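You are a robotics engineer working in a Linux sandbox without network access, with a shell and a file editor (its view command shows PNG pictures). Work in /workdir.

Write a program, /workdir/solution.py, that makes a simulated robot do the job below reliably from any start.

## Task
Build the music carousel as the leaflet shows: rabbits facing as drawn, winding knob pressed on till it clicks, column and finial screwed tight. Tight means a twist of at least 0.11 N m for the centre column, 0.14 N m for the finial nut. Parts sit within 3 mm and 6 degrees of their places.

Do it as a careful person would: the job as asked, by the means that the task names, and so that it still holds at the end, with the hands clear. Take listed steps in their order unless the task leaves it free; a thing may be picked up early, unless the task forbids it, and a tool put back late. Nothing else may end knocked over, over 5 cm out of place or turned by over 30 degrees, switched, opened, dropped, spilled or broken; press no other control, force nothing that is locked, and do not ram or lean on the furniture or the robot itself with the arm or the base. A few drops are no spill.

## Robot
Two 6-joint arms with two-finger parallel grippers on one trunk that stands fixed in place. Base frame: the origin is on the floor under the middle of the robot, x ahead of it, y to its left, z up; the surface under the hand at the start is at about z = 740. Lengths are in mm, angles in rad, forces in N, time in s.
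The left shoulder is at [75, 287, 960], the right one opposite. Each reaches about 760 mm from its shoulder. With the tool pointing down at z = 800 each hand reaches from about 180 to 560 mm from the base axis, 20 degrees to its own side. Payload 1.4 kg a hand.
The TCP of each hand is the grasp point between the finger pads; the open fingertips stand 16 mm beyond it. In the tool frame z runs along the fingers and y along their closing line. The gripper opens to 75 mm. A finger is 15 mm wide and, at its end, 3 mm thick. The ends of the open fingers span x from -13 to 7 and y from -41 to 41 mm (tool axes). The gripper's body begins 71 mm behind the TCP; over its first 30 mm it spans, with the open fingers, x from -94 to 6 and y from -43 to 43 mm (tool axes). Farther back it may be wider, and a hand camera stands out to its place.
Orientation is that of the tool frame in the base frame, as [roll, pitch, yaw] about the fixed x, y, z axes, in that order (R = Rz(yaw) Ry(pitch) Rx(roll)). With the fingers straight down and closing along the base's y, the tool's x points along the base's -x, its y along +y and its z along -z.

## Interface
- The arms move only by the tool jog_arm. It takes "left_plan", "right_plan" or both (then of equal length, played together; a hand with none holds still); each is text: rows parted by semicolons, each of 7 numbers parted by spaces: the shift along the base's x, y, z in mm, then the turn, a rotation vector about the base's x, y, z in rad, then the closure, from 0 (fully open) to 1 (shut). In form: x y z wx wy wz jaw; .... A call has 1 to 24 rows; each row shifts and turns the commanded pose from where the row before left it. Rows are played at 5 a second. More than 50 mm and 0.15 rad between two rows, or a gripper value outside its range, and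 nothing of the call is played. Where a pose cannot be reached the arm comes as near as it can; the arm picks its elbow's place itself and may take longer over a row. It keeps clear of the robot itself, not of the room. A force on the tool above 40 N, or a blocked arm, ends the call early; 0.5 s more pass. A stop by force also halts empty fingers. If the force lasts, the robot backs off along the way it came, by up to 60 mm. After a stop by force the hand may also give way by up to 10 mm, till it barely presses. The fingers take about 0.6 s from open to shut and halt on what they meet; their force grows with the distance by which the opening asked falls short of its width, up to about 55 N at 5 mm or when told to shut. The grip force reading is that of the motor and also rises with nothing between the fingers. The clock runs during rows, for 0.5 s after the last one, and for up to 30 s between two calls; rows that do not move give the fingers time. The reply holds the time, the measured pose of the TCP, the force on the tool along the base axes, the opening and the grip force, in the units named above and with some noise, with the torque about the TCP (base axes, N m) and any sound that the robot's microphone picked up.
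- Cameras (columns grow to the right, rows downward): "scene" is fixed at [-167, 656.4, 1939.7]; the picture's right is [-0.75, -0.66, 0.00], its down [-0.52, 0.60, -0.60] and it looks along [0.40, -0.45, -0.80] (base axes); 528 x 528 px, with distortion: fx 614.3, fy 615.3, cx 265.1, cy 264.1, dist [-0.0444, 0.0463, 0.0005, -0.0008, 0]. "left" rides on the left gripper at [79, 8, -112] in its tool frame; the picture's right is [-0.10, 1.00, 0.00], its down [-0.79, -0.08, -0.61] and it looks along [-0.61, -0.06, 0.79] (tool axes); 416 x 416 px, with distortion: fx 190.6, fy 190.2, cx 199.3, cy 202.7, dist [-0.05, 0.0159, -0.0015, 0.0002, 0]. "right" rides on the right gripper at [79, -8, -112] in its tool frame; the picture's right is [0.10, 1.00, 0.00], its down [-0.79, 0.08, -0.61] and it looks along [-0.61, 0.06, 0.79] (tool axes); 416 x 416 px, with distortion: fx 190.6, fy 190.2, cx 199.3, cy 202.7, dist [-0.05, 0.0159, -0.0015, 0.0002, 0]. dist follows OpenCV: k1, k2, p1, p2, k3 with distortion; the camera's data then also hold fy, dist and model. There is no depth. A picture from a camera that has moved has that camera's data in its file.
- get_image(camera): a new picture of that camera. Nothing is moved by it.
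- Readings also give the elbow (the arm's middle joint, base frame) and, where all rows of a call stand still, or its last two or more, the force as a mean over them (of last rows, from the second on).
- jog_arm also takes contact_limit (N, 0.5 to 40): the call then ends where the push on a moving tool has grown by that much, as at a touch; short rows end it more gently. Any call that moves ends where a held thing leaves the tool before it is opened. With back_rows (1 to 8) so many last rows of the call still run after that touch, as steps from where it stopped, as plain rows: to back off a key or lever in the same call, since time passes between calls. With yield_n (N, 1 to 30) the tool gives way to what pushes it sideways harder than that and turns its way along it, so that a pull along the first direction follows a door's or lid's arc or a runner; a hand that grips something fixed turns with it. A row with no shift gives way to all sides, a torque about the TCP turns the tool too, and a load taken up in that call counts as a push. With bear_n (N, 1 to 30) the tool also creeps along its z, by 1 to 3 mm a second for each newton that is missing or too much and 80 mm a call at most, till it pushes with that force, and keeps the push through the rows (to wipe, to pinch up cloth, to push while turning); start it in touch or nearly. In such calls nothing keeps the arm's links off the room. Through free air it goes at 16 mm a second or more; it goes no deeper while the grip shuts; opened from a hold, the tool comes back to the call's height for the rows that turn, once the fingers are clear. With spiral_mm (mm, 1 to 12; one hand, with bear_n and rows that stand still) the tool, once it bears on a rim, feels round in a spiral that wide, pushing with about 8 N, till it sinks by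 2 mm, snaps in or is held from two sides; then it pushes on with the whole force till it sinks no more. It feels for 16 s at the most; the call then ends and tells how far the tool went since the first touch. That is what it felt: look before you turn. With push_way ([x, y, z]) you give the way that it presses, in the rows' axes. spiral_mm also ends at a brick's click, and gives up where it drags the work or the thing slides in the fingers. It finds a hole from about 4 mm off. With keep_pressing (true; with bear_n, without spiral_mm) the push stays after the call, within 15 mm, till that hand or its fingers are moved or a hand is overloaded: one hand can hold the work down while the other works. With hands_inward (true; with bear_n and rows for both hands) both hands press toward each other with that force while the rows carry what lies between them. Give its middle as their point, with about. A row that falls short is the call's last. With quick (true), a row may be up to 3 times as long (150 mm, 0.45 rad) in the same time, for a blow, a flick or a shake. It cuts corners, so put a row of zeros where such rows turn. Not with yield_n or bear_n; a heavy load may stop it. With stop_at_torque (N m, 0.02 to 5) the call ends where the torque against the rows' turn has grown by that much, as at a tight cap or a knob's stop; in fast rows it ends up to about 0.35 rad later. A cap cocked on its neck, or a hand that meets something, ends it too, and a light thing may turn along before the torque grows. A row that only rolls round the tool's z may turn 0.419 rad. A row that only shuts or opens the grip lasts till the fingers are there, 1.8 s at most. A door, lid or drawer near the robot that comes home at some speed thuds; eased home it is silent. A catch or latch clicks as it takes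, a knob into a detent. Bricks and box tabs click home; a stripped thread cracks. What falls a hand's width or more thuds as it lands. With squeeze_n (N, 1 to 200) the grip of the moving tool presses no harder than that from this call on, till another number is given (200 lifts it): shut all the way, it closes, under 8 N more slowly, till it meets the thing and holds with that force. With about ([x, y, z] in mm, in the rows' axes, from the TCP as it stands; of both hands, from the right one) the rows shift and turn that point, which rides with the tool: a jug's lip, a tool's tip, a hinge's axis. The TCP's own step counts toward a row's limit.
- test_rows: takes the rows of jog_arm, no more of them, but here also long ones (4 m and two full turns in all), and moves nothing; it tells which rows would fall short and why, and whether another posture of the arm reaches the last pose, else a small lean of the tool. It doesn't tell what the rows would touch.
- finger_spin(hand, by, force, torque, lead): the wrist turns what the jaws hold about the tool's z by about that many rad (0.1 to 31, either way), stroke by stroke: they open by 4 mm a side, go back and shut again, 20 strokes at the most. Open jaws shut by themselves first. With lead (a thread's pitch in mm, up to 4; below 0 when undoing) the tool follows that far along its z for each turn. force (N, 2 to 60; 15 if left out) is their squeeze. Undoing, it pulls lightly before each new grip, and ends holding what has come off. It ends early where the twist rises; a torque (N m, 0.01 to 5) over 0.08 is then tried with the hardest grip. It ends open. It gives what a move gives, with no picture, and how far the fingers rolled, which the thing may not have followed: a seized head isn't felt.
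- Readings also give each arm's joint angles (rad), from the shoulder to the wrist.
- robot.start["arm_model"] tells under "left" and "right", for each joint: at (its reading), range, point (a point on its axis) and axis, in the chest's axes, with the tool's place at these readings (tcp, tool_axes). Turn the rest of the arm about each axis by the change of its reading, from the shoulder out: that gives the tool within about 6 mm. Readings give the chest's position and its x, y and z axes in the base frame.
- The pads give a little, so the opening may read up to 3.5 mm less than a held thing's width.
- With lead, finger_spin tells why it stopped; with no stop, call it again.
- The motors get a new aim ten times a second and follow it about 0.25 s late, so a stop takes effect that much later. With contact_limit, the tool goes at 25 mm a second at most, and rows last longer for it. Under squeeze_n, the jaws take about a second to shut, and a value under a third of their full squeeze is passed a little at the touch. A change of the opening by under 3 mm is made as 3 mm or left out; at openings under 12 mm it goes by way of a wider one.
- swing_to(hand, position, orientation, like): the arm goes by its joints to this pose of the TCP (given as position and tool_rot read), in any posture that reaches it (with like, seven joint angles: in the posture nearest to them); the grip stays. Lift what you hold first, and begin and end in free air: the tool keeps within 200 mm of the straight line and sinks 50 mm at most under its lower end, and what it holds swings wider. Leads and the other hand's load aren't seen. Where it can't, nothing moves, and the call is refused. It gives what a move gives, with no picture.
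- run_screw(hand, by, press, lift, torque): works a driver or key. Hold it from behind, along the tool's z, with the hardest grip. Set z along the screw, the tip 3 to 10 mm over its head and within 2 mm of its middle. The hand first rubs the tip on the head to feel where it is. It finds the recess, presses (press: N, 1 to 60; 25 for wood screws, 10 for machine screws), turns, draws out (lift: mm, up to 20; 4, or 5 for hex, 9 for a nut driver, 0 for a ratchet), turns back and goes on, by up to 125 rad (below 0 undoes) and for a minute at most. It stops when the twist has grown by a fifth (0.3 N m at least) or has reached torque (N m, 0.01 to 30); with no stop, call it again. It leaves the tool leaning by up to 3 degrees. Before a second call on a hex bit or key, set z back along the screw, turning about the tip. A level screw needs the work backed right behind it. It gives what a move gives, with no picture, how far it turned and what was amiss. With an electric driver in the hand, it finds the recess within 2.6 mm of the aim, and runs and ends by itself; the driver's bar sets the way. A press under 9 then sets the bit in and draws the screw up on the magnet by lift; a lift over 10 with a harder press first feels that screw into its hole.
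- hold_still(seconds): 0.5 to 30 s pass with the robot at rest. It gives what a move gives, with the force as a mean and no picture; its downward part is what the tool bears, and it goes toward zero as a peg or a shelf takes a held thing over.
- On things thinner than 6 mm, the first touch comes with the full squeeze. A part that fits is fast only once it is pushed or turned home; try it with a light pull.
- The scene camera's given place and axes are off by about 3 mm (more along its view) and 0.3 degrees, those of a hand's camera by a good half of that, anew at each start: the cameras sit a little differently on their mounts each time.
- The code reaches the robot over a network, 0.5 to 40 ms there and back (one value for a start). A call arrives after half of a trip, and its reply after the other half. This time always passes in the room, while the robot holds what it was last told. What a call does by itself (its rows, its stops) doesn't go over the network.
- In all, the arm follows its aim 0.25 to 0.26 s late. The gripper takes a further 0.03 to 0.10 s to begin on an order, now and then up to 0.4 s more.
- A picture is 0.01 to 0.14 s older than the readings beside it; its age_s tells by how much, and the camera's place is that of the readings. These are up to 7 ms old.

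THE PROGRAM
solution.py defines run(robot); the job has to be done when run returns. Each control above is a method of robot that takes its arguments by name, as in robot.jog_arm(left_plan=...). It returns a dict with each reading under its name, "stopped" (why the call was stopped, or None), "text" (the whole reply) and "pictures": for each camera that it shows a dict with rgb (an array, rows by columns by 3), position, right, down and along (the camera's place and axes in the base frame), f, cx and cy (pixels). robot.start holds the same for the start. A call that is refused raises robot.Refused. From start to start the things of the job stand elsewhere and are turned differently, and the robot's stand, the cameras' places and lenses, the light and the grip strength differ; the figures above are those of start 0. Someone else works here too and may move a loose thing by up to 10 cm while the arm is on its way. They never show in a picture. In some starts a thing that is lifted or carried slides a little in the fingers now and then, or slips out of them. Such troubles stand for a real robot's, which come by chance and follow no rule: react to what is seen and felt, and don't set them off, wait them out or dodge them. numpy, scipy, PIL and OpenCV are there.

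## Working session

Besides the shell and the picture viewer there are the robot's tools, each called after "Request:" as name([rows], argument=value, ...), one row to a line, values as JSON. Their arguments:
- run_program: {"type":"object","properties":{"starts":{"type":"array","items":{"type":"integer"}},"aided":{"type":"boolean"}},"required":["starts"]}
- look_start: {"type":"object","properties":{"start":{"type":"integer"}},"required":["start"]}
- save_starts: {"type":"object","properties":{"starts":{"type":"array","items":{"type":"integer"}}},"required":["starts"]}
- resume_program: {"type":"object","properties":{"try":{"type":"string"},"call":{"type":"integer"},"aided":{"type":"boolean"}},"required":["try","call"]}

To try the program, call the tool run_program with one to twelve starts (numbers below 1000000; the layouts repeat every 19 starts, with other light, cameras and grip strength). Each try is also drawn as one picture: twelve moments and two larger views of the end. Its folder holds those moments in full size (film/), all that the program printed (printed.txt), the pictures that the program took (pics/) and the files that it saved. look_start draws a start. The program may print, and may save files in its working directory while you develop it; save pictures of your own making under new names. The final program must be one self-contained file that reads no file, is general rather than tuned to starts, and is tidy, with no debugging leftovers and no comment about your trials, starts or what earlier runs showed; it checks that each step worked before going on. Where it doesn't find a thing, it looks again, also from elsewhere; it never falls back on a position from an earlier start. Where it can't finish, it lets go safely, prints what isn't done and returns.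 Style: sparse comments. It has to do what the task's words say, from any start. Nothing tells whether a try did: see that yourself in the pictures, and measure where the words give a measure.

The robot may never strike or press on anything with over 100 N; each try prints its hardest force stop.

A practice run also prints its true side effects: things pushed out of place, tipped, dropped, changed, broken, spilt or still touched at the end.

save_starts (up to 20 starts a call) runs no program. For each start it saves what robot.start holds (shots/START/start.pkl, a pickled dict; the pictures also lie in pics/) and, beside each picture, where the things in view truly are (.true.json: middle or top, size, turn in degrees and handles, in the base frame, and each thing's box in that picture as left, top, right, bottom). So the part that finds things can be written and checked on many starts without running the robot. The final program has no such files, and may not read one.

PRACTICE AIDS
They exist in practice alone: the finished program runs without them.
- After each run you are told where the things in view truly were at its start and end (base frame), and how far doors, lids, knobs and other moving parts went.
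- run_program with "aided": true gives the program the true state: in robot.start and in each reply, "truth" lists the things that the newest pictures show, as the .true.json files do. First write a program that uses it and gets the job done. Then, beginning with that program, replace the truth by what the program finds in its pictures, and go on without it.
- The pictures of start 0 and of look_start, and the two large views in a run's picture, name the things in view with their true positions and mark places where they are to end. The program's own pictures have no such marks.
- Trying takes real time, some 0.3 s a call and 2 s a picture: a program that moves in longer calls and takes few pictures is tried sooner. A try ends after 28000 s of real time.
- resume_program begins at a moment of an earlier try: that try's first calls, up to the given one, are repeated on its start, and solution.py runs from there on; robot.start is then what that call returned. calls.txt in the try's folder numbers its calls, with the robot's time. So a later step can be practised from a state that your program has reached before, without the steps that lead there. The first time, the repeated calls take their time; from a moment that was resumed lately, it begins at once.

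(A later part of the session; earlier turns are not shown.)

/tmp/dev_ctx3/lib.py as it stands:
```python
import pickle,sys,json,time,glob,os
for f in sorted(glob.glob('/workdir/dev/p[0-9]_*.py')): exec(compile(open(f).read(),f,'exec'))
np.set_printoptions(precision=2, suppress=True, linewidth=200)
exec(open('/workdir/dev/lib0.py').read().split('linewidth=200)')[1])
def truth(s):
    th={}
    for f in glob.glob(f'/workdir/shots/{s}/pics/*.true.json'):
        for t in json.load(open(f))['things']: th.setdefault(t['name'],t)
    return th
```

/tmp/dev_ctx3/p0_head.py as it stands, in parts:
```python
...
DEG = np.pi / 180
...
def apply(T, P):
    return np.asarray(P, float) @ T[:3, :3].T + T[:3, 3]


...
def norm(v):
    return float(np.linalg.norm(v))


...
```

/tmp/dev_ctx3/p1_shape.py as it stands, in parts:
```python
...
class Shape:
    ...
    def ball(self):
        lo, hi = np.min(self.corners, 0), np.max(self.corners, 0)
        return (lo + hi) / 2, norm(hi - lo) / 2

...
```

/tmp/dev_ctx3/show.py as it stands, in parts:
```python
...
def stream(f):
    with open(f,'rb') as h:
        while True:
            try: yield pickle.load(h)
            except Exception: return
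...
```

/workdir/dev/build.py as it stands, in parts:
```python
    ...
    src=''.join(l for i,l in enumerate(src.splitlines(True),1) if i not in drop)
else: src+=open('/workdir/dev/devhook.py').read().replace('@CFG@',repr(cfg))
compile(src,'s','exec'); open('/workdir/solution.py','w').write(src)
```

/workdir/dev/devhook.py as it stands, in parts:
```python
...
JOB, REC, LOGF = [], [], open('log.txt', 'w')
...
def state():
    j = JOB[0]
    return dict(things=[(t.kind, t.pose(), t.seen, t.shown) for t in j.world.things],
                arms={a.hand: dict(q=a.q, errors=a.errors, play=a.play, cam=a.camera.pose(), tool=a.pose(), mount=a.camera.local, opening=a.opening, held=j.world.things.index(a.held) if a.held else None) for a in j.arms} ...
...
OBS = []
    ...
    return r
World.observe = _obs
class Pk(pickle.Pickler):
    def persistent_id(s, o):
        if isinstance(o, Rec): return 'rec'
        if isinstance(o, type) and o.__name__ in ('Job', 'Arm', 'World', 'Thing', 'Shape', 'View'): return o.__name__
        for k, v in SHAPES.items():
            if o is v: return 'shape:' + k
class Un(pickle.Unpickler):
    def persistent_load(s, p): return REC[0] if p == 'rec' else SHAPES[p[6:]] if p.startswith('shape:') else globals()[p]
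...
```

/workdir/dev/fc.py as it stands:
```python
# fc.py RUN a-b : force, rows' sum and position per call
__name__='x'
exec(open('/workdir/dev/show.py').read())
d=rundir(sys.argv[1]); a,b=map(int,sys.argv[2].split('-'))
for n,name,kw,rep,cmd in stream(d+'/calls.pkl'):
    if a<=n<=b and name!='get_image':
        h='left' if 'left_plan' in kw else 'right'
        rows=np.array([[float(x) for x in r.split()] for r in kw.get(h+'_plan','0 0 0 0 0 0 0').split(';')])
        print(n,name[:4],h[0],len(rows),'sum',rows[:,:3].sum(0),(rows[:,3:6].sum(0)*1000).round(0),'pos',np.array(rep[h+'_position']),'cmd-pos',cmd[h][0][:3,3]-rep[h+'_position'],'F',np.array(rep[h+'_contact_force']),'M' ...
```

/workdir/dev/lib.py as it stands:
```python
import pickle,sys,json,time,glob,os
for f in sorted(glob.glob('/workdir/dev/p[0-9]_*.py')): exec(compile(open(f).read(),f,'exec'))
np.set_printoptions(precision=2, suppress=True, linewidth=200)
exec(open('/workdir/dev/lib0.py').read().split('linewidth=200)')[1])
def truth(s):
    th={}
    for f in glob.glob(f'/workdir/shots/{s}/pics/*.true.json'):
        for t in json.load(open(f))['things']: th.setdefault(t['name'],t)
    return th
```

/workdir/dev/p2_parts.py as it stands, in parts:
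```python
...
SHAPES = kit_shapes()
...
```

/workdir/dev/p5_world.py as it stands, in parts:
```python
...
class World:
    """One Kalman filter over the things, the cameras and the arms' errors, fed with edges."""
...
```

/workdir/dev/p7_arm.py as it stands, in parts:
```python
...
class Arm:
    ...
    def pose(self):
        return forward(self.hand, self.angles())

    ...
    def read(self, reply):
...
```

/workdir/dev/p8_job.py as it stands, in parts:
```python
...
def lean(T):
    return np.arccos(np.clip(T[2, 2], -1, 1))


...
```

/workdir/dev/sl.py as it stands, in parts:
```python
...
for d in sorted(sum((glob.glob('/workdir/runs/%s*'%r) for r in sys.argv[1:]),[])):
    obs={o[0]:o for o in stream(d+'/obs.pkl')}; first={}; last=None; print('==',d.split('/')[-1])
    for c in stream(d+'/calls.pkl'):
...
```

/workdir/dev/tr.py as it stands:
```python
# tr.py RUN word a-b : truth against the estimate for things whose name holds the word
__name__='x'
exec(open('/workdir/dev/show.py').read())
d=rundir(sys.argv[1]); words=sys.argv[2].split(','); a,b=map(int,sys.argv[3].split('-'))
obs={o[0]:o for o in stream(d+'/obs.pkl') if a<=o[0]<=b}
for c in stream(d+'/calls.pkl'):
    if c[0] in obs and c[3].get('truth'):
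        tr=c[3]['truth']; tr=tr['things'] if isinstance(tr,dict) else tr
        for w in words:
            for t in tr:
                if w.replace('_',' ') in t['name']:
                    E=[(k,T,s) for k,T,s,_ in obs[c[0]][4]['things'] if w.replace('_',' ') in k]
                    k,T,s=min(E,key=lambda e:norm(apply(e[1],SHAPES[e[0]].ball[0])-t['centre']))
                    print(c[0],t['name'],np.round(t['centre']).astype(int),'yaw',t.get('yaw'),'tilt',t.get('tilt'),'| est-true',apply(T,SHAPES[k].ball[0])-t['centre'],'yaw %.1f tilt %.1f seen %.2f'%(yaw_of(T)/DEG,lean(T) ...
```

```bash
cd /workdir
for s in 1 3 5 7 8 12 2 4; do echo "== $s"; grep -h "TROUBLE\|====\|heard\|>> .*stopped" runs/024_start$s/log.txt | awk '/====/{step=$0; next} {if(step!=""){print substr(step,1,50); step=""} print "   " substr($0,1,170)}' | grep -v snap | head -14; done
```

```text
== 1
[175 266s] ==== step 7 mount knob real 368
[264 404s] ==== step 10 tighten column real 588
   [332 526s] >> jog_arm stopped in row 21 (right hand): the torque grew by the amount asked; the commanded pose is now the measured one ['stopped in row 21 (right hand): th
   [360 558s] >> jog_arm stopped in row 2 (right hand): the torque grew by the amount asked; the commanded pose is now the measured one ['stopped in row 2 (right hand): the 
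[694 1078s] ==== step 21 tighten finial real 2000
   [831 1328s] >> jog_arm stopped in row 17 (right hand): the torque grew by the amount asked; the commanded pose is now the measured one ['stopped in row 17 (right hand): t
   [852 1350s] >> jog_arm stopped in row 3 (right hand): the torque grew by the amount asked; the commanded pose is now the measured one ['stopped in row 3 (right hand): the
   [881 1384s] >> jog_arm stopped in row 2 (right hand): the torque grew by the amount asked; the commanded pose is now the measured one ['stopped in row 2 (right hand): the
== 3
[176 261s] ==== step 7 mount knob real 359
[262 399s] ==== step 10 tighten column real 571
   [324 515s] >> jog_arm stopped in row 20 (right hand): the torque grew by the amount asked; the commanded pose is now the measured one ['stopped in row 20 (right hand): th
[628 997s] ==== step 21 tighten finial real 1755
   [749 1226s] >> jog_arm stopped in row 17 (right hand): the torque grew by the amount asked; the commanded pose is now the measured one ['stopped in row 17 (right hand): t
   [770 1248s] >> jog_arm stopped in row 3 (right hand): the torque grew by the amount asked; the commanded pose is now the measured one ['stopped in row 3 (right hand): the
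== 5
[4 10s] ==== step 0 draw_case  real 13
   [13 31s] TROUBLE the case isn't where it was
[194 296s] ==== step 7 mount knob real 399
[280 424s] ==== step 10 tighten column real 597
   [345 543s] >> jog_arm stopped in row 22 (right hand): the torque grew by the amount asked; the commanded pose is now the measured one ['stopped in row 22 (right hand): th
   [371 573s] >> jog_arm stopped in row 3 (right hand): the torque grew by the amount asked; the commanded pose is now the measured one ['stopped in row 3 (right hand): the 
[493 770s] ==== step 15 mount pole real 1342
   [513 808s] TROUBLE the pole isn't down in its seat
[647 1013s] ==== step 20 mount finial real 1740
   [658 1032s] >> jog_arm stopped in row 5 (right hand): the held thing left the tool; the commanded pose is now the measured one ['stopped in row 5 (right hand): the held t
   [658 1032s] TROUBLE the right arm was stopped: stopped in row 5 (right hand): the held thing left the tool; the commanded pose is now the measured one
   [669 1052s] TROUBLE the finial isn't between the fingers
   [681 1072s] TROUBLE the finial isn't between the fingers
   [691 1089s] TROUBLE the finial isn't between the fingers
== 7
[175 258s] ==== step 7 mount knob real 353
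[275 401s] ==== step 10 tighten column real 572
   [333 512s] >> jog_arm stopped in row 20 (right hand): the torque grew by the amount asked; the commanded pose is now the measured one ['stopped in row 20 (right hand): th
[535 822s] ==== step 18 mount pole real 1424
   [568 868s] TROUBLE the pole isn't down in its seat
   [573 881s] TROUBLE the pole isn't where it was
   [577 893s] TROUBLE the pole isn't where it was
   [581 904s] TROUBLE the pole isn't where it was
== 8
[141 199s] ==== step 7 mount knob real 270
[220 313s] ==== step 10 tighten column real 453
   [279 428s] >> jog_arm stopped in row 21 (right hand): the torque grew by the amount asked; the commanded pose is now the measured one ['stopped in row 21 (right hand): th
[564 855s] ==== step 20 mount finial real 1542
   [660 1017s] TROUBLE the finial doesn't go in
== 12
[144 200s] ==== step 7 mount knob real 274
[226 315s] ==== step 10 tighten column real 463
   [288 430s] >> jog_arm stopped in row 20 (right hand): the torque grew by the amount asked; the commanded pose is now the measured one ['stopped in row 20 (right hand): th
[564 854s] ==== step 20 mount finial real 1530
   [654 1010s] TROUBLE the finial doesn't go in
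== 2
[159 245s] ==== step 7 mount knob real 334
[264 399s] ==== step 10 tighten column real 571
   [319 507s] >> jog_arm stopped in row 20 (right hand): the torque grew by the amount asked; the commanded pose is now the measured one ['stopped in row 20 (right hand): th
   [340 529s] >> jog_arm stopped in row 4 (right hand): the torque grew by the amount asked; the commanded pose is now the measured one ['stopped in row 4 (right hand): the 
[353 542s] ==== step 11 mount rabbit real 965
   [501 871s] TROUBLE the rabbit doesn't go in
   [621 1324s] >> jog_arm stopped in row 9 (right hand): the force on the tool passed its limit at 56 N (the readings are from after the stop); the commanded pose is now the
== 4
[186 280s] ==== step 7 mount knob real 398
[271 411s] ==== step 10 tighten column real 611
   [335 530s] >> jog_arm stopped in row 20 (right hand): the torque grew by the amount asked; the commanded pose is now the measured one ['stopped in row 20 (right hand): th
[348 544s] ==== step 11 mount rabbit real 941
   [370 599s] TROUBLE the rabbit isn't between the fingers
   [378 618s] TROUBLE the rabbit isn't where it was
   [414 682s] TROUBLE the rabbit isn't between the fingers
   [441 757s] >> jog_arm stopped in row 5 (right hand): the arm was blocked (hand on something outside); the commanded pose is now the measured one ['the right wrist leant o
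   [441 757s] TROUBLE the right arm was stopped: stopped in row 5 (right hand): the arm was blocked (hand on something outside); the commanded pose is now the measured one
```

```bash
cd /workdir; python dev/sl.py 024 | cut -c1-120 | awk '/==/{n=0} {if(n++<9) print}'
```

```text
== 024_start1
43 movement true-est in tool [ 0.7 -1.8 -2.4] tilt 2 est 6 seen 0.73
90 small gear true-est in tool [-2.2 -1.6  3.7] tilt 0 est 1 seen 0.61
94 small gear true-est in tool [-0.9 -1.1  1.8] tilt 0 est 0 seen 0.63
231 turntable true-est in tool [ 0.4  0.3 -0.8] tilt 0 est 0 seen 0.62
431 rabbit true-est in tool [-1.7  0.7 -4.8] tilt 4 est 9 seen 0.53
434 rabbit true-est in tool [-5.8  0.4 -0.1] tilt 5 est 8 seen 0.58
438 rabbit true-est in tool [-4.6  0.4 -2.1] tilt 5 est 7 seen 0.58
444 rabbit true-est in tool [-5.7  1.6 -1. ] tilt 5 est 8 seen 0.41
== 024_start12
20 movement true-est in tool [ 0.4 -0.3 -1.6] tilt 1 est 4 seen 0.72
28 movement true-est in tool [ 1.2 -0.5 -3.7] tilt 0 est 4 seen 0.91
76 small gear true-est in tool [ 0.8  0.3 -1.3] tilt 1 est 1 seen 0.81
349 rabbit true-est in tool [-3.5  0.  -3.2] tilt 1 est 9 seen 0.64
351 rabbit true-est in tool [ 1.8  0.1 -4.9] tilt 4 est 7 seen 0.31
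355 rabbit true-est in tool [-4.5  0.3 -1.5] tilt 4 est 8 seen 0.55
375 rabbit true-est in tool [-4.3 -0.1 -1.2] tilt 1 est 9 seen 0.64
378 rabbit true-est in tool [-0.5  0.1 -0.8] tilt 4 est 5 seen 0.51
== 024_start2
60 large gear true-est in tool [-3.   0.2  2.3] tilt 1 est 2 seen 0.66
72 small gear true-est in tool [-2.3 -0.4 -2.7] tilt 0 est 12 seen 0.40
74 small gear true-est in tool [-4.5 -0.6  4.5] tilt 1 est 1 seen 0.67
79 small gear true-est in tool [-1.8 -0.1  1.6] tilt 0 est 1 seen 0.70
378 rabbit true-est in tool [-3.3  1.7  0.7] tilt 3 est 2 seen 0.76
386 rabbit true-est in tool [-3.1  1.1  0.2] tilt 4 est 5 seen 0.84
476 rabbit true-est in tool [-3.3  1.2  3.7] tilt 11 est 16 seen 0.46
481 rabbit true-est in tool [-8.6 -0.2  2.3] tilt 3 est 3 seen 0.76
== 024_start3
35 movement true-est in tool [-0.8 -0.7  2.4] tilt 0 est 11 seen 0.48
37 movement true-est in tool [ 1.5 -2.1 -0.9] tilt 1 est 4 seen 0.72
68 large gear true-est in tool [-1.2 -2.2  2.2] tilt 1 est 0 seen 0.63
86 small gear true-est in tool [-2.9 -1.4  5.9] tilt 1 est 1 seen 0.63
90 small gear true-est in tool [-1.3 -2.1  4.2] tilt 1 est 0 seen 0.65
111 deck true-est in tool [ 0.9 -3.   3.6] tilt 1 est 1 seen 0.91
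226 turntable true-est in tool [-2.2  5.3  1. ] tilt 1 est 1 seen 0.67
228 turntable true-est in tool [-0.2 -0.4  0.2] tilt 1 est 1 seen 0.63
== 024_start4
38 movement true-est in tool [ 1.9 -1.4 -1.9] tilt 4 est 1 seen 0.70
42 movement true-est in tool [ 1.4 -1.7 -3.6] tilt 4 est 3 seen 0.69
46 movement true-est in tool [ 1.5 -2.1 -2.2] tilt 4 est 1 seen 0.70
88 small gear true-est in tool [-2.1 -1.9  4.3] tilt 1 est 1 seen 0.77
144 tree true-est in tool [-0.9 -0.7  0.6] tilt 1 est 1 seen 0.65
149 tree true-est in tool [ 0.  -0.7 -1. ] tilt 1 est 3 seen 0.45
== 024_start5
46 movement true-est in tool [-2.2  0.6 -0.8] tilt 3 est 2 seen 0.68
58 movement true-est in tool [-2.6  1.  -2.3] tilt 4 est 1 seen 0.74
80 large gear true-est in tool [-2.9  2.1  0.2] tilt 2 est 1 seen 0.62
86 large gear true-est in tool [-4.2  1.2  2.1] tilt 0 est 2 seen 0.62
98 small gear true-est in tool [-5.1  0.6  1.6] tilt 1 est 0 seen 0.60
100 small gear true-est in tool [-6.2  0.8  5. ] tilt 0 est 1 seen 0.60
107 small gear true-est in tool [-4.8  1.3  3.2] tilt 1 est 1 seen 0.62
110 small gear true-est in tool [-4.   2.   1.3] tilt 1 est 1 seen 0.66
== 024_start7
32 movement true-est in tool [-0.9 -1.  -1.8] tilt 1 est 7 seen 0.67
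35 movement true-est in tool [-1.  -1.7 -3.1] tilt 2 est 6 seen 0.69
38 movement true-est in tool [-0.8 -1.6 -2.3] tilt 3 est 3 seen 0.68
78 small gear true-est in tool [-3.6 -1.   4.8] tilt 0 est 1 seen 0.65
86 small gear true-est in tool [-2.7 -0.4  3.6] tilt 2 est 1 seen 0.68
360 rabbit true-est in tool [-3.  -0.   3.5] tilt 4 est 4 seen 0.88
383 rabbit true-est in tool [ 0.2 -0.1 -2. ] tilt 4 est 5 seen 0.47
389 rabbit true-est in tool [-1.5  0.2 -3.9] tilt 5 est 6 seen 0.55
== 024_start8
20 movement true-est in tool [-1.1 -1.1 -1.2] tilt 1 est 6 seen 0.68
22 movement true-est in tool [ 0.4 -1.3 -3.2] tilt 0 est 5 seen 0.68
59 small gear true-est in tool [-2.8  0.   3.2] tilt 0 est 1 seen 0.75
341 rabbit true-est in tool [ 2.7 -0.1 -2.9] tilt 1 est 7 seen 0.60
344 rabbit true-est in tool [-4.   0.3 -3.2] tilt 4 est 10 seen 0.43
346 rabbit true-est in tool [-5.5 -0.4 -1.9] tilt 4 est 9 seen 0.60
348 rabbit true-est in tool [-4.1 -0.2 -3.9] tilt 4 est 8 seen 0.49
365 rabbit true-est in tool [-2.9  0.7 -1.6] tilt 0 est 8 seen 0.58
```

```bash
cd /workdir; dev/L 024_start4 | awk '/step 11/{f=1} f' | grep -v ">>" | cut -c1-130 | head -42; python dev/tr.py 024_start4 right_car,canopy 186-372 | awk 'NR%6==0' | cut -c1-120 | tail -8
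```

```text
[348 544s] ==== step 11 mount rabbit real 941
[348 544s] choose rabbit 2.21 ('right', 'tilt', np.float64(-13.999999999999986), [array([ 0.41,  0.91,  1.36,  0.96,  0.23, -1.19]
[351 550s] seen rabbit 0.85 50.6 0.9
[359 572s] align [  44.52  -42.58 -109.33]
[364 583s] align [12.84  4.12  2.34]
[369 596s] align [12.26  0.12  0.55]
[370 599s] grip 0.0 10 [  0.59 -13.41  -0.43   0.04  -0.     0.01]
[370 599s] TROUBLE the rabbit isn't between the fingers
[375 610s] check case 596.06 518.94
[375 610s] check base tray 328.63 321.36
[375 610s] check top tray 898.72 744.78
[375 610s] choose rabbit 2.4 ('right', 'tilt', np.float64(-13.999999999999986), [array([ 0.41,  0.91,  1.36,  0.95,  0.23, -1.21])
[378 618s] seen rabbit 0.13 115.88 0.41
[378 618s]   stays rabbit 14.88 35.35 121.49 [ 0.04 10.22  0.   -0.   -0.    2.02]
[378 618s] TROUBLE the rabbit isn't where it was
[382 625s] check case 591.63 135.06
[382 625s] located case [353.45 -10.17] -86.43 589.75 168.47
[382 625s] located case [353.45 -10.17] -86.43 590.25 168.17
[384 629s] located case [352.96 -10.11] -86.23 627.38 437.76
[384 629s] check base tray 329.25 270.74
[384 629s] check top tray 899.71 775.65
[384 629s] choose rabbit 2.55 ('right', 'tilt', np.float64(-13.999999999999986), [array([ 0.41,  0.91,  1.36,  0.95,  0.23, -1.21]
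[387 633s] seen rabbit 0.27 54.77 0.68
[387 633s]   moved rabbit 14.84 35.04 61.47 [-0.64  7.13  0.   -0.   -0.    0.56]
[399 651s] poor case 328.72 16.71
[399 651s]   stays case 16.71 33.59 353.2 [ 0.26 -2.07 -0.    0.    0.    4.24]
[399 651s]   stays case 16.71 84.98 361.33 [24.54  1.26  0.01 -0.   -0.    4.29]
[399 651s] align [ 129.91 -118.46 -107.44]
[406 664s] poor case 856.36 122.09
[406 664s]   moved case 122.09 523.09 854.32 [13.65 -0.08  0.02 -0.    0.01  4.73]
[406 664s] align [ -4.62 -85.2  -55.21]
[413 678s] poor case 1105.46 358.89
[413 678s]   stays case 358.89 360.37 1112.06 [ 0.17 -0.12  0.01 -0.   -0.01 -0.12]
[413 678s] align [  47.87 -129.65  -25.24]
[414 682s] grip 0.0 10 [  92.74 -101.49   37.93   -0.36    0.42   -0.89]
[414 682s] TROUBLE the rabbit isn't between the fingers
[419 691s] check case 592.09 7.94
[419 691s] located case [344.11   9.25] -93.06 580.87 195.44
[419 691s] located case [344.11   9.24] -93.07 580.87 195.46
[423 700s] located case [343.88   9.49] -92.73 582.34 348.37
[423 700s] check base tray 329.32 279.1
[423 700s] check top tray 903.4 798.7
234 striped canopy [ 593 -374  762] yaw -88.0 tilt 0 | est-true [ 7.7  -1.86  0.41] yaw -87.4 tilt 0.0 seen 0.00
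262 striped canopy [ 593 -374  762] yaw -88.0 tilt 0 | est-true [ 9.33 -0.06  0.4 ] yaw -87.3 tilt 0.0 seen 0.00
287 striped canopy [ 593 -374  762] yaw -88.0 tilt 0 | est-true [9.51 0.18 0.4 ] yaw -87.3 tilt 0.0 seen 0.00
329 striped canopy [ 593 -374  762] yaw -88.0 tilt 0 | est-true [9.66 0.38 0.4 ] yaw -87.2 tilt 0.0 seen 0.00
```

View /workdir/runs/024_start4/film.png

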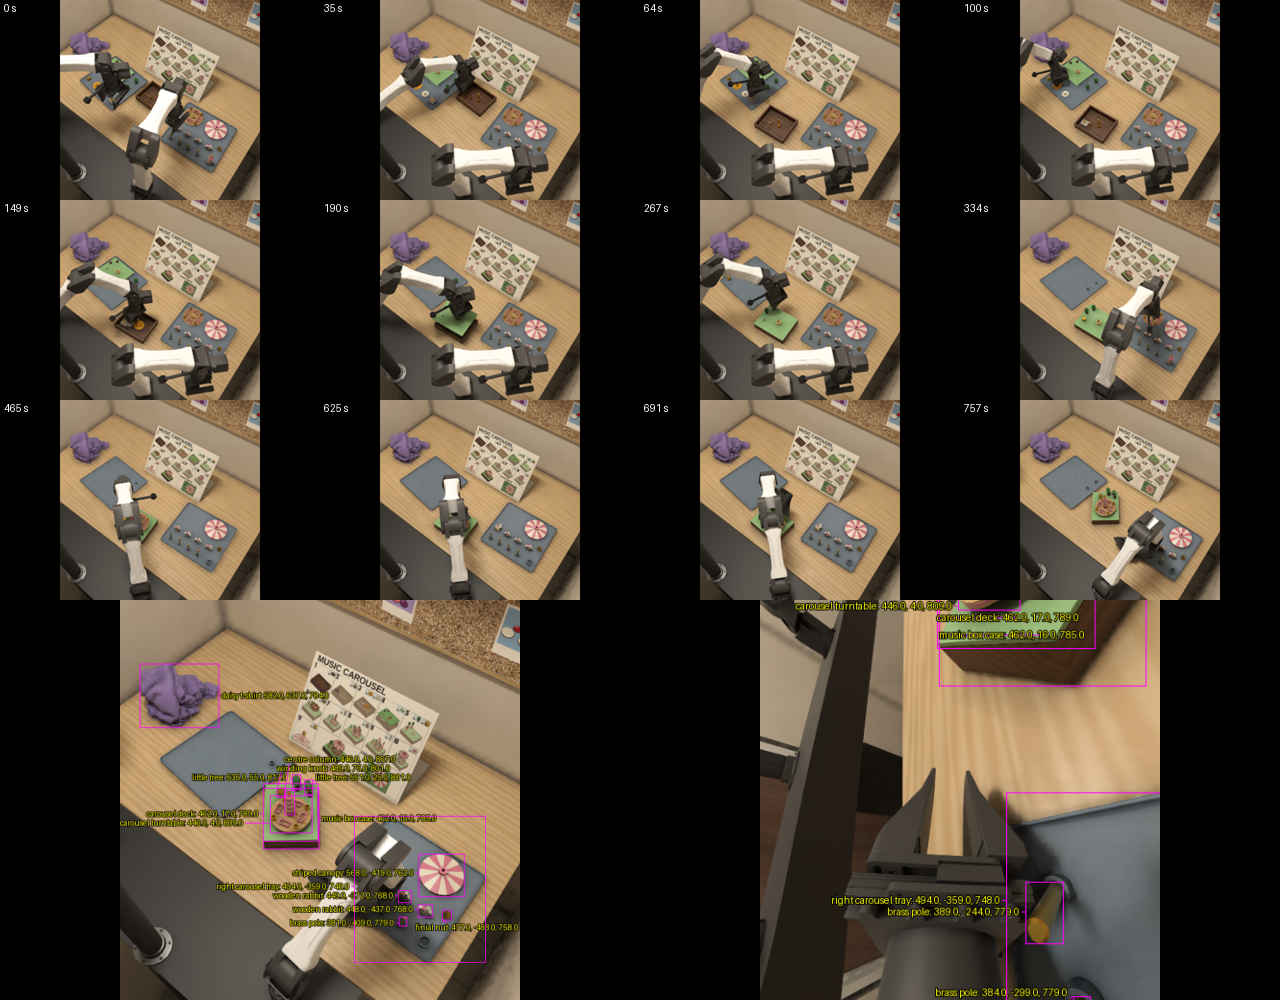

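```bash
cd /workdir; python dev/fc.py 024_start4 344-357 | cut -c1-170; grep "^\[35[0-6] " runs/024_start4/log.txt | grep ">>" | cut -c1-420 | head -3; grep "^\[37[0-9] " runs/024_start2/log.txt | cut -c1-200 | head; dev/L 024_start2 | awk '/step 11/{f=1} f' | grep ">>" | cut -c1-300 | head -3
```

```text
344 hold r 1 sum [0. 0. 0.] [0. 0. 0.] pos [351.9 -36.4 888.7] cmd-pos [ 3.6 -2.3  1.6] F [0.5 1.9 0.3] M [-0.06  0.05  0.23]
345 jog_ r 2 sum [-0.1  0.  -0.1] [0. 1. 0.] pos [351.9 -36.3 888.6] cmd-pos [ 3.5 -2.4  1.6] F [-0.6  2.3 -0.5] M [-0.04  0.02  0.23]
346 jog_ r 2 sum [0. 0. 0.] [0. 0. 0.] pos [353.1 -36.3 888.4] cmd-pos [ 2.3 -2.4  1.8] F [ 1.   0.3 -0.5] M [-0.01  0.02  0.04]
347 jog_ r 7 sum [ 0.3  0.2 47.3] [  3.  -7. -10.] pos [355.5 -37.8 932.6] cmd-pos [ 0.2 -0.7  4.9] F [-0.2  0.7  0.1] M [ 0.04 -0.01  0.03]
349 jog_ r 24 sum [  93.8 -155.7   22.4] [-146.  190. 1788.] pos [ 415.9 -158.6  958.7] cmd-pos [  50.4  -54.3 -120. ] F [3.2 2.4 0.9] M [-0.01  0.01 -0.05]
350 jog_ r 16 sum [  16.8  -18.7 -121.2] [-33.  91. 280.] pos [ 420.7 -163.3  957.2] cmd-pos [  45.6  -49.6 -118.5] F [0.8 0.5 0.6] M [ 0.01 -0.01  0.01]
352 jog_ r 19 sum [  -7.2  -44.9 -139.2] [-36. 252. 676.] pos [ 414.9 -211.5  828.2] cmd-pos [  44.2  -46.3 -128.7] F [3.9 1.9 4. ] M [-0.01  0.12 -0.04]
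353 jog_ r 7 sum [ 48.8  -5.3 -22.4] [  4. -69.  13.] pos [ 430.6 -215.3  825.2] cmd-pos [  77.3  -47.8 -148.1] F [-6.7  4.5 12.6] M [-0.02  0.21 -0.09]
354 jog_ r 10 sum [-40.   49.6 128.2] [  21. -196. -662.] pos [ 421.9 -164.2  924.2] cmd-pos [  46.   -49.3 -118.9] F [0.5 0.6 0.6] M [ 0.02  0.01 -0.02]
355 jog_ r 24 sum [  -0.2  -35.  -108.4] [-26. 197. 523.] pos [ 422.5 -199.4  817.6] cmd-pos [  44.   -56.5 -147.3] F [1.1 0.4 0.7] M [-0.03  0.04 -0.01]
356 jog_ r 7 sum [ -1.2  -7.4 -26.6] [ -5.  48. 131.] pos [ 421.4 -205.5  789.8] cmd-pos [  45.1  -50.4 -119.5] F [3.3 1.6 0. ] M [-0.04  0.    0.  ]
357 jog_ r 9 sum [44.  -9.8 -8. ] [-14. -70.  14.] pos [ 454.9 -215.6  783. ] cmd-pos [  55.6  -50.1 -120.7] F [-4.1  0.   2. ] M [ 0.05 -0.06 -0.03]
[350 550s] >> jog_arm None ['right hand out of reach, approached as far as the arm can: row 2 (row 2: joint 4 at its end (1 is at the shoulder); short by 7.0 mm and 0.07 rad)']
[370 569s]   stays rabbit 70.97 73.84 86.16 [ 0.39 -0.   -2.81  0.2  -1.43 -0.44]
[370 569s] held 0.83 85.16 [-0.1  -0.06 -0.9   0.1  -0.59  0.06] 9.2
[371 572s] >> jog_arm None ['right hand out of reach, approached as far as the arm can: row 5 (row 5: joint 4 at its end (1 is at the shoulder); short by 10.0 mm and 0.0 rad)']
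[373 574s]   stays rabbit 70.32 71.78 84.16 [ 0.41  0.   -2.74 -0.01 -1.46 -0.14]
[373 574s] held 0.82 85.55 [-0.25 -0.05 -1.01  0.07 -0.77  0.1 ] 9.2
[375 585s]   settle [ 30.46 119.78  -3.52]
[376 590s]   settle [82.43 58.34 34.28]
[377 594s]   settle [33.46 43.61 16.55]
[378 594s]   stays rabbit 62.76 63.79 83.58 [-0.06 -0.08 -2.17  0.04 -1.88 -0.16]
[378 594s] align [32.95 41.07 18.65]
[355 550s] >> jog_arm None ['right hand out of reach, approached as far as the arm can: row 5 (row 5: joint 4 at its end (1 is at the shoulder); short by 7.0 mm and 0.07 rad)']
[371 572s] >> jog_arm None ['right hand out of reach, approached as far as the arm can: row 5 (row 5: joint 4 at its end (1 is at the shoulder); short by 10.0 mm and 0.0 rad)']
[486 829s] >> jog_arm None ['right hand out of reach, approached as far as the arm can: row 5 (row 5: joint 4 at its end (1 is at the shoulder); short by 12.0 mm and 0.017 rad)']
```

```bash
cd /workdir; f() { dev/L 024_start$1 | awk -v a="step $2 " -v b="step $3 " '$0~a{f=1} $0~b{f=0} f' | grep -v ">>\|stays\|choose\|^ \|^Trace" | cut -c1-110; }; echo S7; f 7 18 19 | head -24; echo S5;  f 5 15 16 | head -14; echo S1; f 1 15 20 | grep "====\|placed\|down\|jig"; echo S5; f 5 20 21 | head -14
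```

```text
S7
[535 822s] ==== step 18 mount pole real 1424
[538 830s] seen pole 0.93 44.72 0.05
[542 834s] align [ 0.57 -1.26  0.74]
[546 838s] align [-0.13  0.51  0.57]
[547 840s] grip 7.0 7.2 [-0.08  0.92 -0.08 -0.01 -0.    0.  ]
[549 841s] held 0.89 45.69 [-0.7   0.14 -0.12 -0.09 -0.73 -0.02] 7.0
[551 847s] held 0.04 42.59 [-0.7   0.13 -0.12 -0.09 -0.73 -0.02] 7.0
[555 851s]   moved pole 0.0 10.83 15.13 [-17.16   0.88  -4.25  -0.82 -10.47  -0.02]
[555 851s] align [ -8.16 -15.57   0.04]
[557 855s] align [-1.58 -1.29  0.18]
[561 858s] align [1.08 0.54 0.05]
[562 862s] entered [-0.76 -0.69  1.33] level 10.4
[564 863s] down [-0.9  -0.58  1.41] 0.2
[568 868s]   moved pole 1.0 4.91 8.37 [ 0.92 -0.83 -2.36  5.78  5.64  0.15]
[568 868s] placed pole [ 0.92 -0.83 -2.36  5.78  5.64  0.15] 0.59 8.37 0.3
[568 868s] TROUBLE the pole isn't down in its seat
[571 876s] check case 629.0 511.94
[571 876s] check base tray 456.84 449.08
[571 876s] check top tray 566.52 516.06
[573 881s] seen pole 0.18 33.92 -0.37
[573 881s] TROUBLE the pole isn't where it was
[575 887s] check case 629.04 515.74
[575 887s] check base tray 456.84 449.55
[575 887s] check top tray 566.52 516.25
S5
[493 770s] ==== step 15 mount pole real 1342
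[496 782s] seen pole 0.91 43.44 -0.14
[499 786s] align [-0.26 -0.2   0.82]
[500 789s] grip 7.0 7.2 [ 0.07 -0.34 -0.32  0.   -0.   -0.  ]
[502 790s] held 0.9 44.36 [-1.68 -0.36 -0.5   0.31 -1.7   0.04] 7.0
[504 795s] held 0.26 42.57 [-1.79 -0.38 -0.52  0.35 -1.74  0.05] 7.0
[506 798s] align [ 0.34  0.12 -0.52]
[507 801s] entered [-0.48 -0.28 -0.53] level 10.4
[509 802s] down [-0.1  -0.09 -3.66] 0.03
[513 808s]   moved pole 19.0 31.88 42.13 [-1.32 -2.94 -2.24 -3.38  0.36 -0.21]
[513 808s] placed pole [-1.63 -3.46 -3.26 -2.94 -0.32 -0.17] 0.76 42.13 0.49
[513 808s] TROUBLE the pole isn't down in its seat
[515 814s] check case 605.65 467.39
[515 814s] check base tray 368.53 359.57
S1
[477 758s] ==== step 15 mount pole real 1405
[499 791s] down [-1.63 -1.53 -3.61] 0.43
[503 797s] placed pole [ 0.1   0.17 -0.9   0.37 -0.52  0.  ] 0.84 43.5 0.76
[503 797s] ==== step 16 mount pole real 1473
[524 828s] down [ 0.69  0.94 -1.71] 0.81
[528 833s] placed pole [-0.05  0.07 -0.9   0.02 -0.37  0.  ] 0.79 44.07 0.79
[528 833s] ==== step 17 mount pole real 1537
[551 867s] down [-0.95 -0.97 -1.89] 0.13
[555 872s] placed pole [-0.25 -0.39 -2.4   1.06  0.43  0.01] 0.57 38.46 0.67
[555 872s] ==== step 18 mount pole real 1602
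[571 904s] jiggled [-0.44 -0.3   7.81]
[572 904s] down [-1.14 -0.26  8.35] 0.42
[584 922s] jiggled [-0.81 -1.09  7.52]
[585 922s] down [-1.56 -1.44  7.93] 0.22
[599 942s] jiggled [ 0.79 -0.35  6.5 ]
[600 942s] down [-0.18  0.68  6.97] 0.44
[610 955s] down [-3.17 -2.09 -2.15] 0.05
[614 960s] placed pole [-0.16 -0.13 -0.23  1.21 -1.24  0.  ] 0.26 37.23 -0.07
[614 960s] ==== step 19 mount canopy real 1778
[643 1002s] down [-0.15 -0.3   0.14] 0.54
[647 1007s] placed canopy [ 0.22 -0.25 -0.04  0.04  0.28  0.  ] 0.59 215.24 0.55
S5
[647 1013s] ==== step 20 mount finial real 1740
[649 1021s] seen finial 0.89 47.65 0.29
[654 1027s] align [ 1.22 -1.23  3.25]
[656 1028s] align [-0.07 -0.09 -1.04]
[657 1030s] grip 20.8 20.6 [-0.03 -0.11  1.54  0.   -0.   -0.  ]
[658 1032s] TROUBLE the right arm was stopped: stopped in row 5 (right hand): the held thing left the tool; th
[661 1038s] check case 377.89 316.52
[661 1038s] check base tray 368.46 363.29
[661 1038s] check top tray 524.58 493.09
[663 1044s] seen finial 0.03 48.55 -0.49
[663 1044s]   moved finial 1.69 17.57 49.71 [-10.36   5.48  -0.     0.    -0.     0.06]
[668 1049s] align [ 0.27 -0.42  0.77]
[669 1052s] grip 0.0 20.6 [-0.5  -0.14 -0.22 -0.01 -0.    0.  ]
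[669 1052s] TROUBLE the finial isn't between the fingers
```

```bash
cd /workdir; python dev/show.py 024_start7 1.7 4 1 549 551 555 568; cp v/a.png /tmp/a1.png;  python dev/show.py 024_start1 1.7 4 1 572 585 610 614; cp v/a.png /tmp/a2.png; python dev/show.py 024_start5 1.7 4 1 504 509 656 663; python -c "
import cv2,numpy as np
cv2.imwrite('v/a.png',np.vstack([cv2.imread(f) for f in ('/tmp/a1.png','/tmp/a2.png','v/a.png')]))"; python dev/tr.py 024_start5 finial 649-669 | cut -c1-120;  python dev/sl.py 024_start7 024_start1 024_start5 | grep "pole\|==" | cut -c1-100 | head -20
```

```text
[549, 551, 555, 568]
[572, 585, 610, 614]
[504, 509, 656, 663]
661 finial nut [ 493 -441  758] yaw -85.0 tilt 0 | est-true [-2.74  3.84 23.76] yaw -88.7 tilt 0.4 seen 0.88
663 finial nut [ 493 -441  758] yaw -85.0 tilt 0 | est-true [-13.09   9.32  23.76] yaw -88.7 tilt 0.4 seen 0.35
668 finial nut [ 493 -441  758] yaw -85.0 tilt 0 | est-true [-12.96   9.3   23.76] yaw -88.7 tilt 0.4 seen 0.15
== 024_start1
490 pole true-est in tool [-0.6  0.1 -2.6] tilt 0 est 4 seen 0.86
499 pole true-est in tool [ 4.7  0.3 -1.4] tilt 1 est 10 seen 0.96
515 pole true-est in tool [ 5.5  0.1 -0.4] tilt 0 est 11 seen 0.88
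519 pole true-est in tool [ 8.3 -0.5 -0.5] tilt 1 est 11 seen 0.86
521 pole true-est in tool [ 7.1 -0.4 -2. ] tilt 1 est 10 seen 0.96
524 pole true-est in tool [10.5 -0.6 -1.9] tilt 1 est 15 seen 0.98
541 pole true-est in tool [10.4 -0.9  0.9] tilt 1 est 10 seen 0.85
544 pole true-est in tool [ 8.5 -0.5 -2.9] tilt 1 est 20 seen 0.67
546 pole true-est in tool [10.  -0.1 -1.3] tilt 1 est 15 seen 0.62
551 pole true-est in tool [ 2.6  1.3 -0.9] tilt 1 est 3 seen 0.48
565 pole true-est in tool [10.8 -1.7  3.5] tilt 0 est 10 seen 0.50
569 pole true-est in tool [10.9 -1.7  1.8] tilt 1 est 9 seen 0.65
576 pole true-est in tool [ 9.8 -1.4  2.3] tilt 1 est 6 seen 0.72
582 pole true-est in tool [11.2 -0.8  1.9] tilt 3 est 6 seen 0.70
594 pole true-est in tool [12.1 -0.7  1.7] tilt 5 est 4 seen 0.67
607 pole true-est in tool [11.6 -2.1  1.8] tilt 8 est 3 seen 0.31
610 pole true-est in tool [ 9.9 -0.9  0.2] tilt 8 est 2 seen 0.10
== 024_start12
460 pole true-est in tool [ 5.1 -0.5 -0.5] tilt 1 est 10 seen 0.90
```

View /workdir/v/a.png

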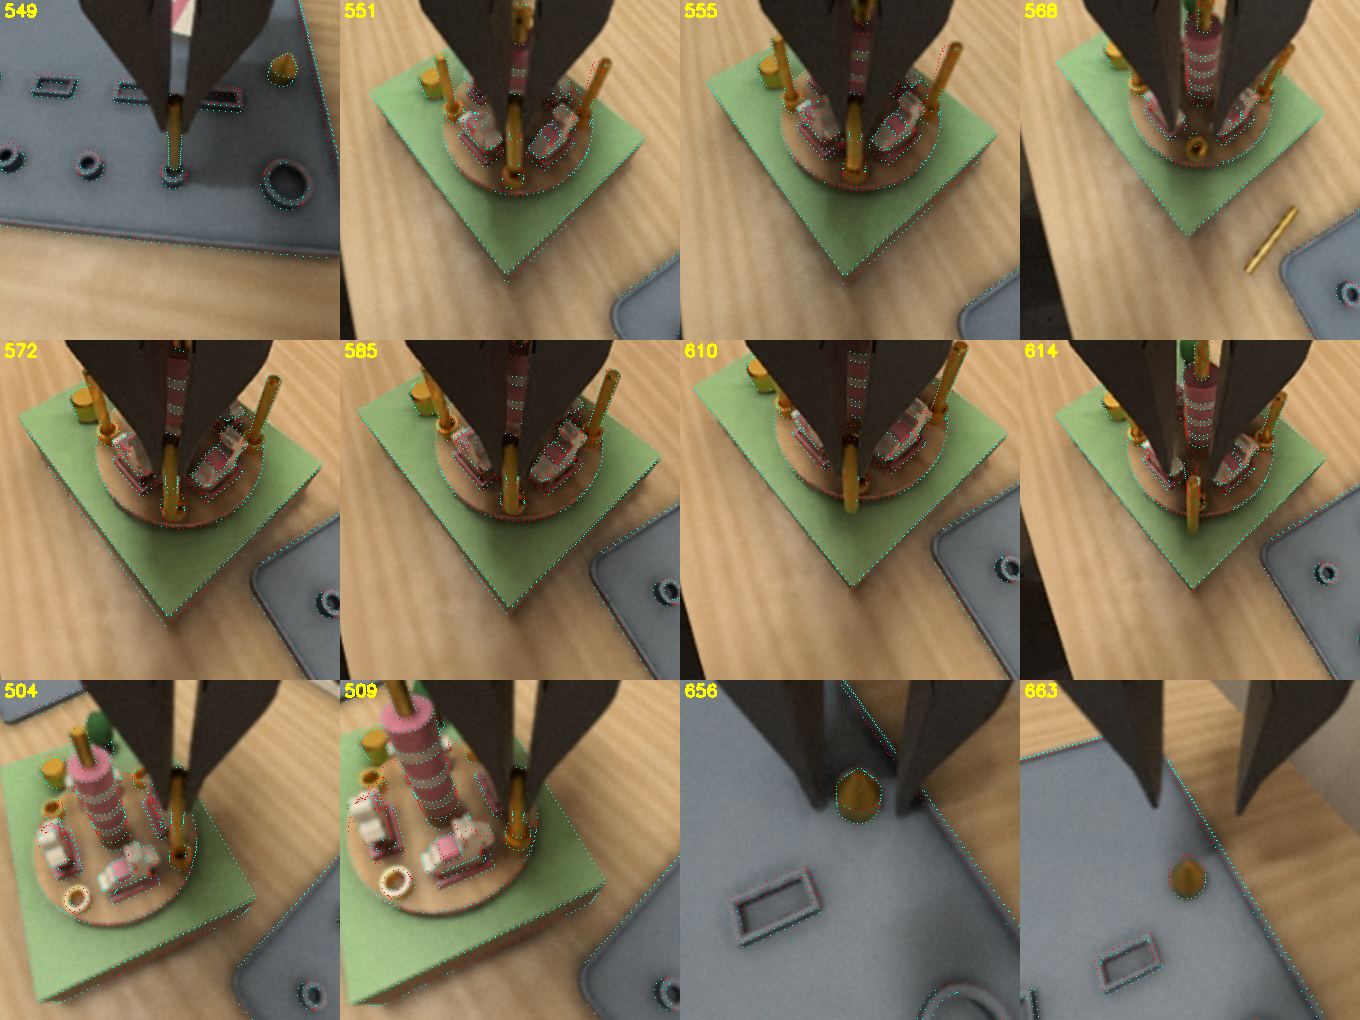

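```bash
cd /workdir; python - <<'E'
p='dev/sl.py'; s=open(p).read()
s=s.replace("obs={o[0]:o for o in stream(d+'/obs.pkl')}","obs={o[0]:o for o in list(stream(d+'/obs.pkl'))[::(-1 if '024' in d else 1)]}")
open(p,'w').write(s)
p='dev/devhook.py'; s=open(p).read()
s=s.replace('''World.observe = _obs
''','''World.observe = _obs
_recheck = World.recheck
def _rech(self, view, camera, *a):
    r = _recheck(self, view, camera, *a)
    pickle.dump((REC[0].n, getattr(camera.parent, 'hand', 'scene'), camera.pose(), camera.pose(), state(), 0), OBS[0]); OBS[0].flush()
    return r
World.recheck = _rech
''')
open(p,'w').write(s)
E
python dev/sl.py 024 | cut -c1-100 | awk '/==/{n=0} {if(n++<8) print}'
```

```text
== 024_start1
90 small gear true-est in tool [ 0.2 -1.7  0.5] tilt 0 est 0 seen 0.56
135 tree true-est in tool [-3.1 -2.9 -2.4] tilt 0 est 0 seen 0.00
138 tree true-est in tool [-0.7 -1.8  1.2] tilt 1 est 1 seen 0.60
444 rabbit true-est in tool [-4.3  1.5 -2.5] tilt 5 est 4 seen 0.39
515 pole true-est in tool [0.7 0.6 0.2] tilt 0 est 0 seen 0.71
541 pole true-est in tool [ 1.1 -0.2 -0.4] tilt 1 est 0 seen 0.22
565 pole true-est in tool [ 0.7 -0.9 -0.7] tilt 0 est 0 seen 0.26
== 024_start12
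412 rabbit true-est in tool [-2.8 -0.9  0.8] tilt 1 est 1 seen 0.59
== 024_start2
378 rabbit true-est in tool [-2.7  1.6 -1.3] tilt 3 est 2 seen 0.74
476 rabbit true-est in tool [-2.4 -2.1  2.5] tilt 11 est 11 seen 0.53
481 rabbit true-est in tool [-8.5 -0.2  2.2] tilt 3 est 2 seen 0.76
483 rabbit true-est in tool [-6.8  1.9  1.2] tilt 1 est 0 seen 0.74
489 rabbit true-est in tool [-3.8 -2.2  1.3] tilt 9 est 9 seen 0.78
504 rabbit true-est in tool [-2.1 -2.9  3.5] tilt 4 est 4 seen 0.62
510 rabbit true-est in tool [-3.8 -0.5  2.8] tilt 5 est 6 seen 0.76
== 024_start3
37 movement true-est in tool [ 2.  -2.1 -0.1] tilt 1 est 1 seen 0.66
93 small gear true-est in tool [ 0.4 -1.6  1.6] tilt 2 est 1 seen 0.51
111 deck true-est in tool [ 0.9 -3.1  3.7] tilt 1 est 1 seen 0.92
226 turntable true-est in tool [-2.5  5.4  1.7] tilt 1 est 1 seen 0.68
228 turntable true-est in tool [-0.4 -0.3  0.6] tilt 1 est 1 seen 0.63
352 rabbit true-est in tool [ 2.  -1.3 -0. ] tilt 4 est 4 seen 0.67
379 rabbit true-est in tool [-1.4 -0.6 -0.4] tilt 4 est 4 seen 0.70
== 024_start4
38 movement true-est in tool [ 1.9 -1.3 -2.1] tilt 4 est 1 seen 0.69
144 tree true-est in tool [-0.6 -0.9 -1.1] tilt 1 est 1 seen 0.63
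164 tree true-est in tool [-4.6 -1.9 -3. ] tilt 0 est 0 seen 0.01
176 tree true-est in tool [ 1.2 -1.8  0.2] tilt 0 est 0 seen 0.85
== 024_start5
46 movement true-est in tool [-1.2  0.6 -2.4] tilt 3 est 0 seen 0.65
76 large gear true-est in tool [-2.8  1.6  1.5] tilt 2 est 1 seen 0.60
124 deck true-est in tool [-2.6  0.9  3.8] tilt 1 est 1 seen 0.86
149 tree true-est in tool [-6.8  0.2  0.1] tilt 0 est 0 seen 0.84
151 tree true-est in tool [-3.2  1.1  0.6] tilt 0 est 0 seen 0.81
249 turntable true-est in tool [-2.2 -1.1  1.1] tilt 0 est 0 seen 0.64
252 turntable true-est in tool [-0.7 -0.4  0.2] tilt 1 est 1 seen 0.62
== 024_start7
41 movement true-est in tool [-0.7 -1.9 -1.1] tilt 3 est 0 seen 0.62
557 pole true-est in tool [12.2  0.2  3.4] tilt 10 est 1 seen 0.22
== 024_start8
63 small gear true-est in tool [-0.7  0.1 -0.1] tilt 0 est 0 seen 0.66
348 rabbit true-est in tool [-3.1 -0.  -2.6] tilt 4 est 4 seen 0.39
429 rabbit true-est in tool [-0.   0.6 -1.7] tilt 3 est 3 seen 0.44
```

```bash
cd /workdir; cat > dev/sb.py <<'E'
# sb.py RUN... : changes of the held part's true box in the hand picture
__name__='x'
exec(open('/workdir/dev/show.py').read())
for d in sorted(sum((glob.glob('/workdir/runs/%s*'%r) for r in sys.argv[1:]),[])):
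    obs={o[0]:o for o in list(stream(d+'/obs.pkl'))[::-1]}; ref=None; print('==',d.split('/')[-1]); k=0
    for c in stream(d+'/calls.pkl'):
        if c[0] not in obs or not c[3].get('truth') or obs[c[0]][1]=='scene': continue
        tr=c[3]['truth']; tr=tr['things'] if isinstance(tr,dict) else tr
        st=obs[c[0]][4]; hand=obs[c[0]][1]; a=st['arms'][hand]
        if a['held'] is None: ref=None; continue
        kind,T,_,_=st['things'][a['held']]; m=apply(T,SHAPES[kind].ball[0])
        C=[t for t in tr if kind.split()[-1] in t['name'] and kind.split()[0] in t['name'] and norm(m-t['centre'])<35]
        if not C: continue
        t=min(C,key=lambda t:norm(m-t['centre']))
        if os.environ.get('KEYS'): print(t); sys.exit()
        box=np.array(t[[k for k in t if 'box' in k][0]],float)
        if ref is None: ref=(box,c[0]); k=0
        k+=1
        if np.abs(box-ref[0]).max()>1.6: print(ref[1],'->',c[0],'#%d'%k,kind,(box-ref[0]).round(1),'tilt',t.get('tilt')); ref=(box,c[0])
E
KEYS=1 python dev/sb.py 024_start1 | cut -c1-400; python dev/sb.py 024 | cut -c1-100 | awk '/==/{n=0} {if(n++<8) print}'
```

```text
== 024_start1
{'name': 'clockwork movement', 'centre': [399.0, 280.0, 793.0], 'size': [42.0, 34.0, 57.0], 'yaw': -88.0, 'tilt': 1, 'foot_top_z': [765.0, 822.0]}
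== 024_start1Traceback (most recent call last):
  File "/workdir/dev/sb.py", line 16, in <module>
    box=np.array(t[[k for k in t if 'box' in k][0]],float)
                   ~~~~~~~~~~~~~~~~~~~~~~~~~~~~^^^
IndexError: list index out of range
```

```bash
cd /workdir; cat > dev/sb.py <<'E'
# sb.py RUN... : held part: true minus estimated height and tilt, where large
__name__='x'
exec(open('/workdir/dev/show.py').read())
for d in sorted(sum((glob.glob('/workdir/runs/%s*'%r) for r in sys.argv[1:]),[])):
    obs={o[0]:o for o in list(stream(d+'/obs.pkl'))[::(-1 if '024' in d else 1)]}; seq=[]; print('==',d.split('/')[-1])
    def flush():
        if seq and (max(abs(s[2]) for s in seq)>2.4 or max(abs(s[3]) for s in seq)>3.5):
            print(seq[0][0],seq[0][1],'dz',' '.join('%.0f'%s[2] for s in seq[:12]),'| dtilt',' '.join('%.0f'%s[3] for s in seq[:12]),'| seen',' '.join('%.1f'%s[4] for s in seq[:8]))
        seq.clear()
    for c in stream(d+'/calls.pkl'):
        if c[0] not in obs or not c[3].get('truth') or obs[c[0]][1]=='scene': continue
        tr=c[3]['truth']; tr=tr['things'] if isinstance(tr,dict) else tr
        st=obs[c[0]][4]; a=st['arms'][obs[c[0]][1]]
        if a['held'] is None: flush(); continue
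        kind,T,seen,_=st['things'][a['held']]; m=apply(T,SHAPES[kind].ball[0])
        C=[t for t in tr if kind.split()[-1] in t['name'] and kind.split()[0] in t['name'] and norm(m-t['centre'])<35]
        if C:
            t=min(C,key=lambda t:norm(m-t['centre'])); seq.append((c[0],kind,t['centre'][2]-m[2],t.get('tilt',0)-lean(T)/DEG,seen))
    flush()
E
python dev/sb.py 024 023 | cut -c1-150
```

```text
== 023_start1Traceback (most recent call last):
  File "/workdir/dev/sb.py", line 14, in <module>
    if a['held'] is None: flush(); continue
       ~^^^^^^^^
KeyError: 'held'
```

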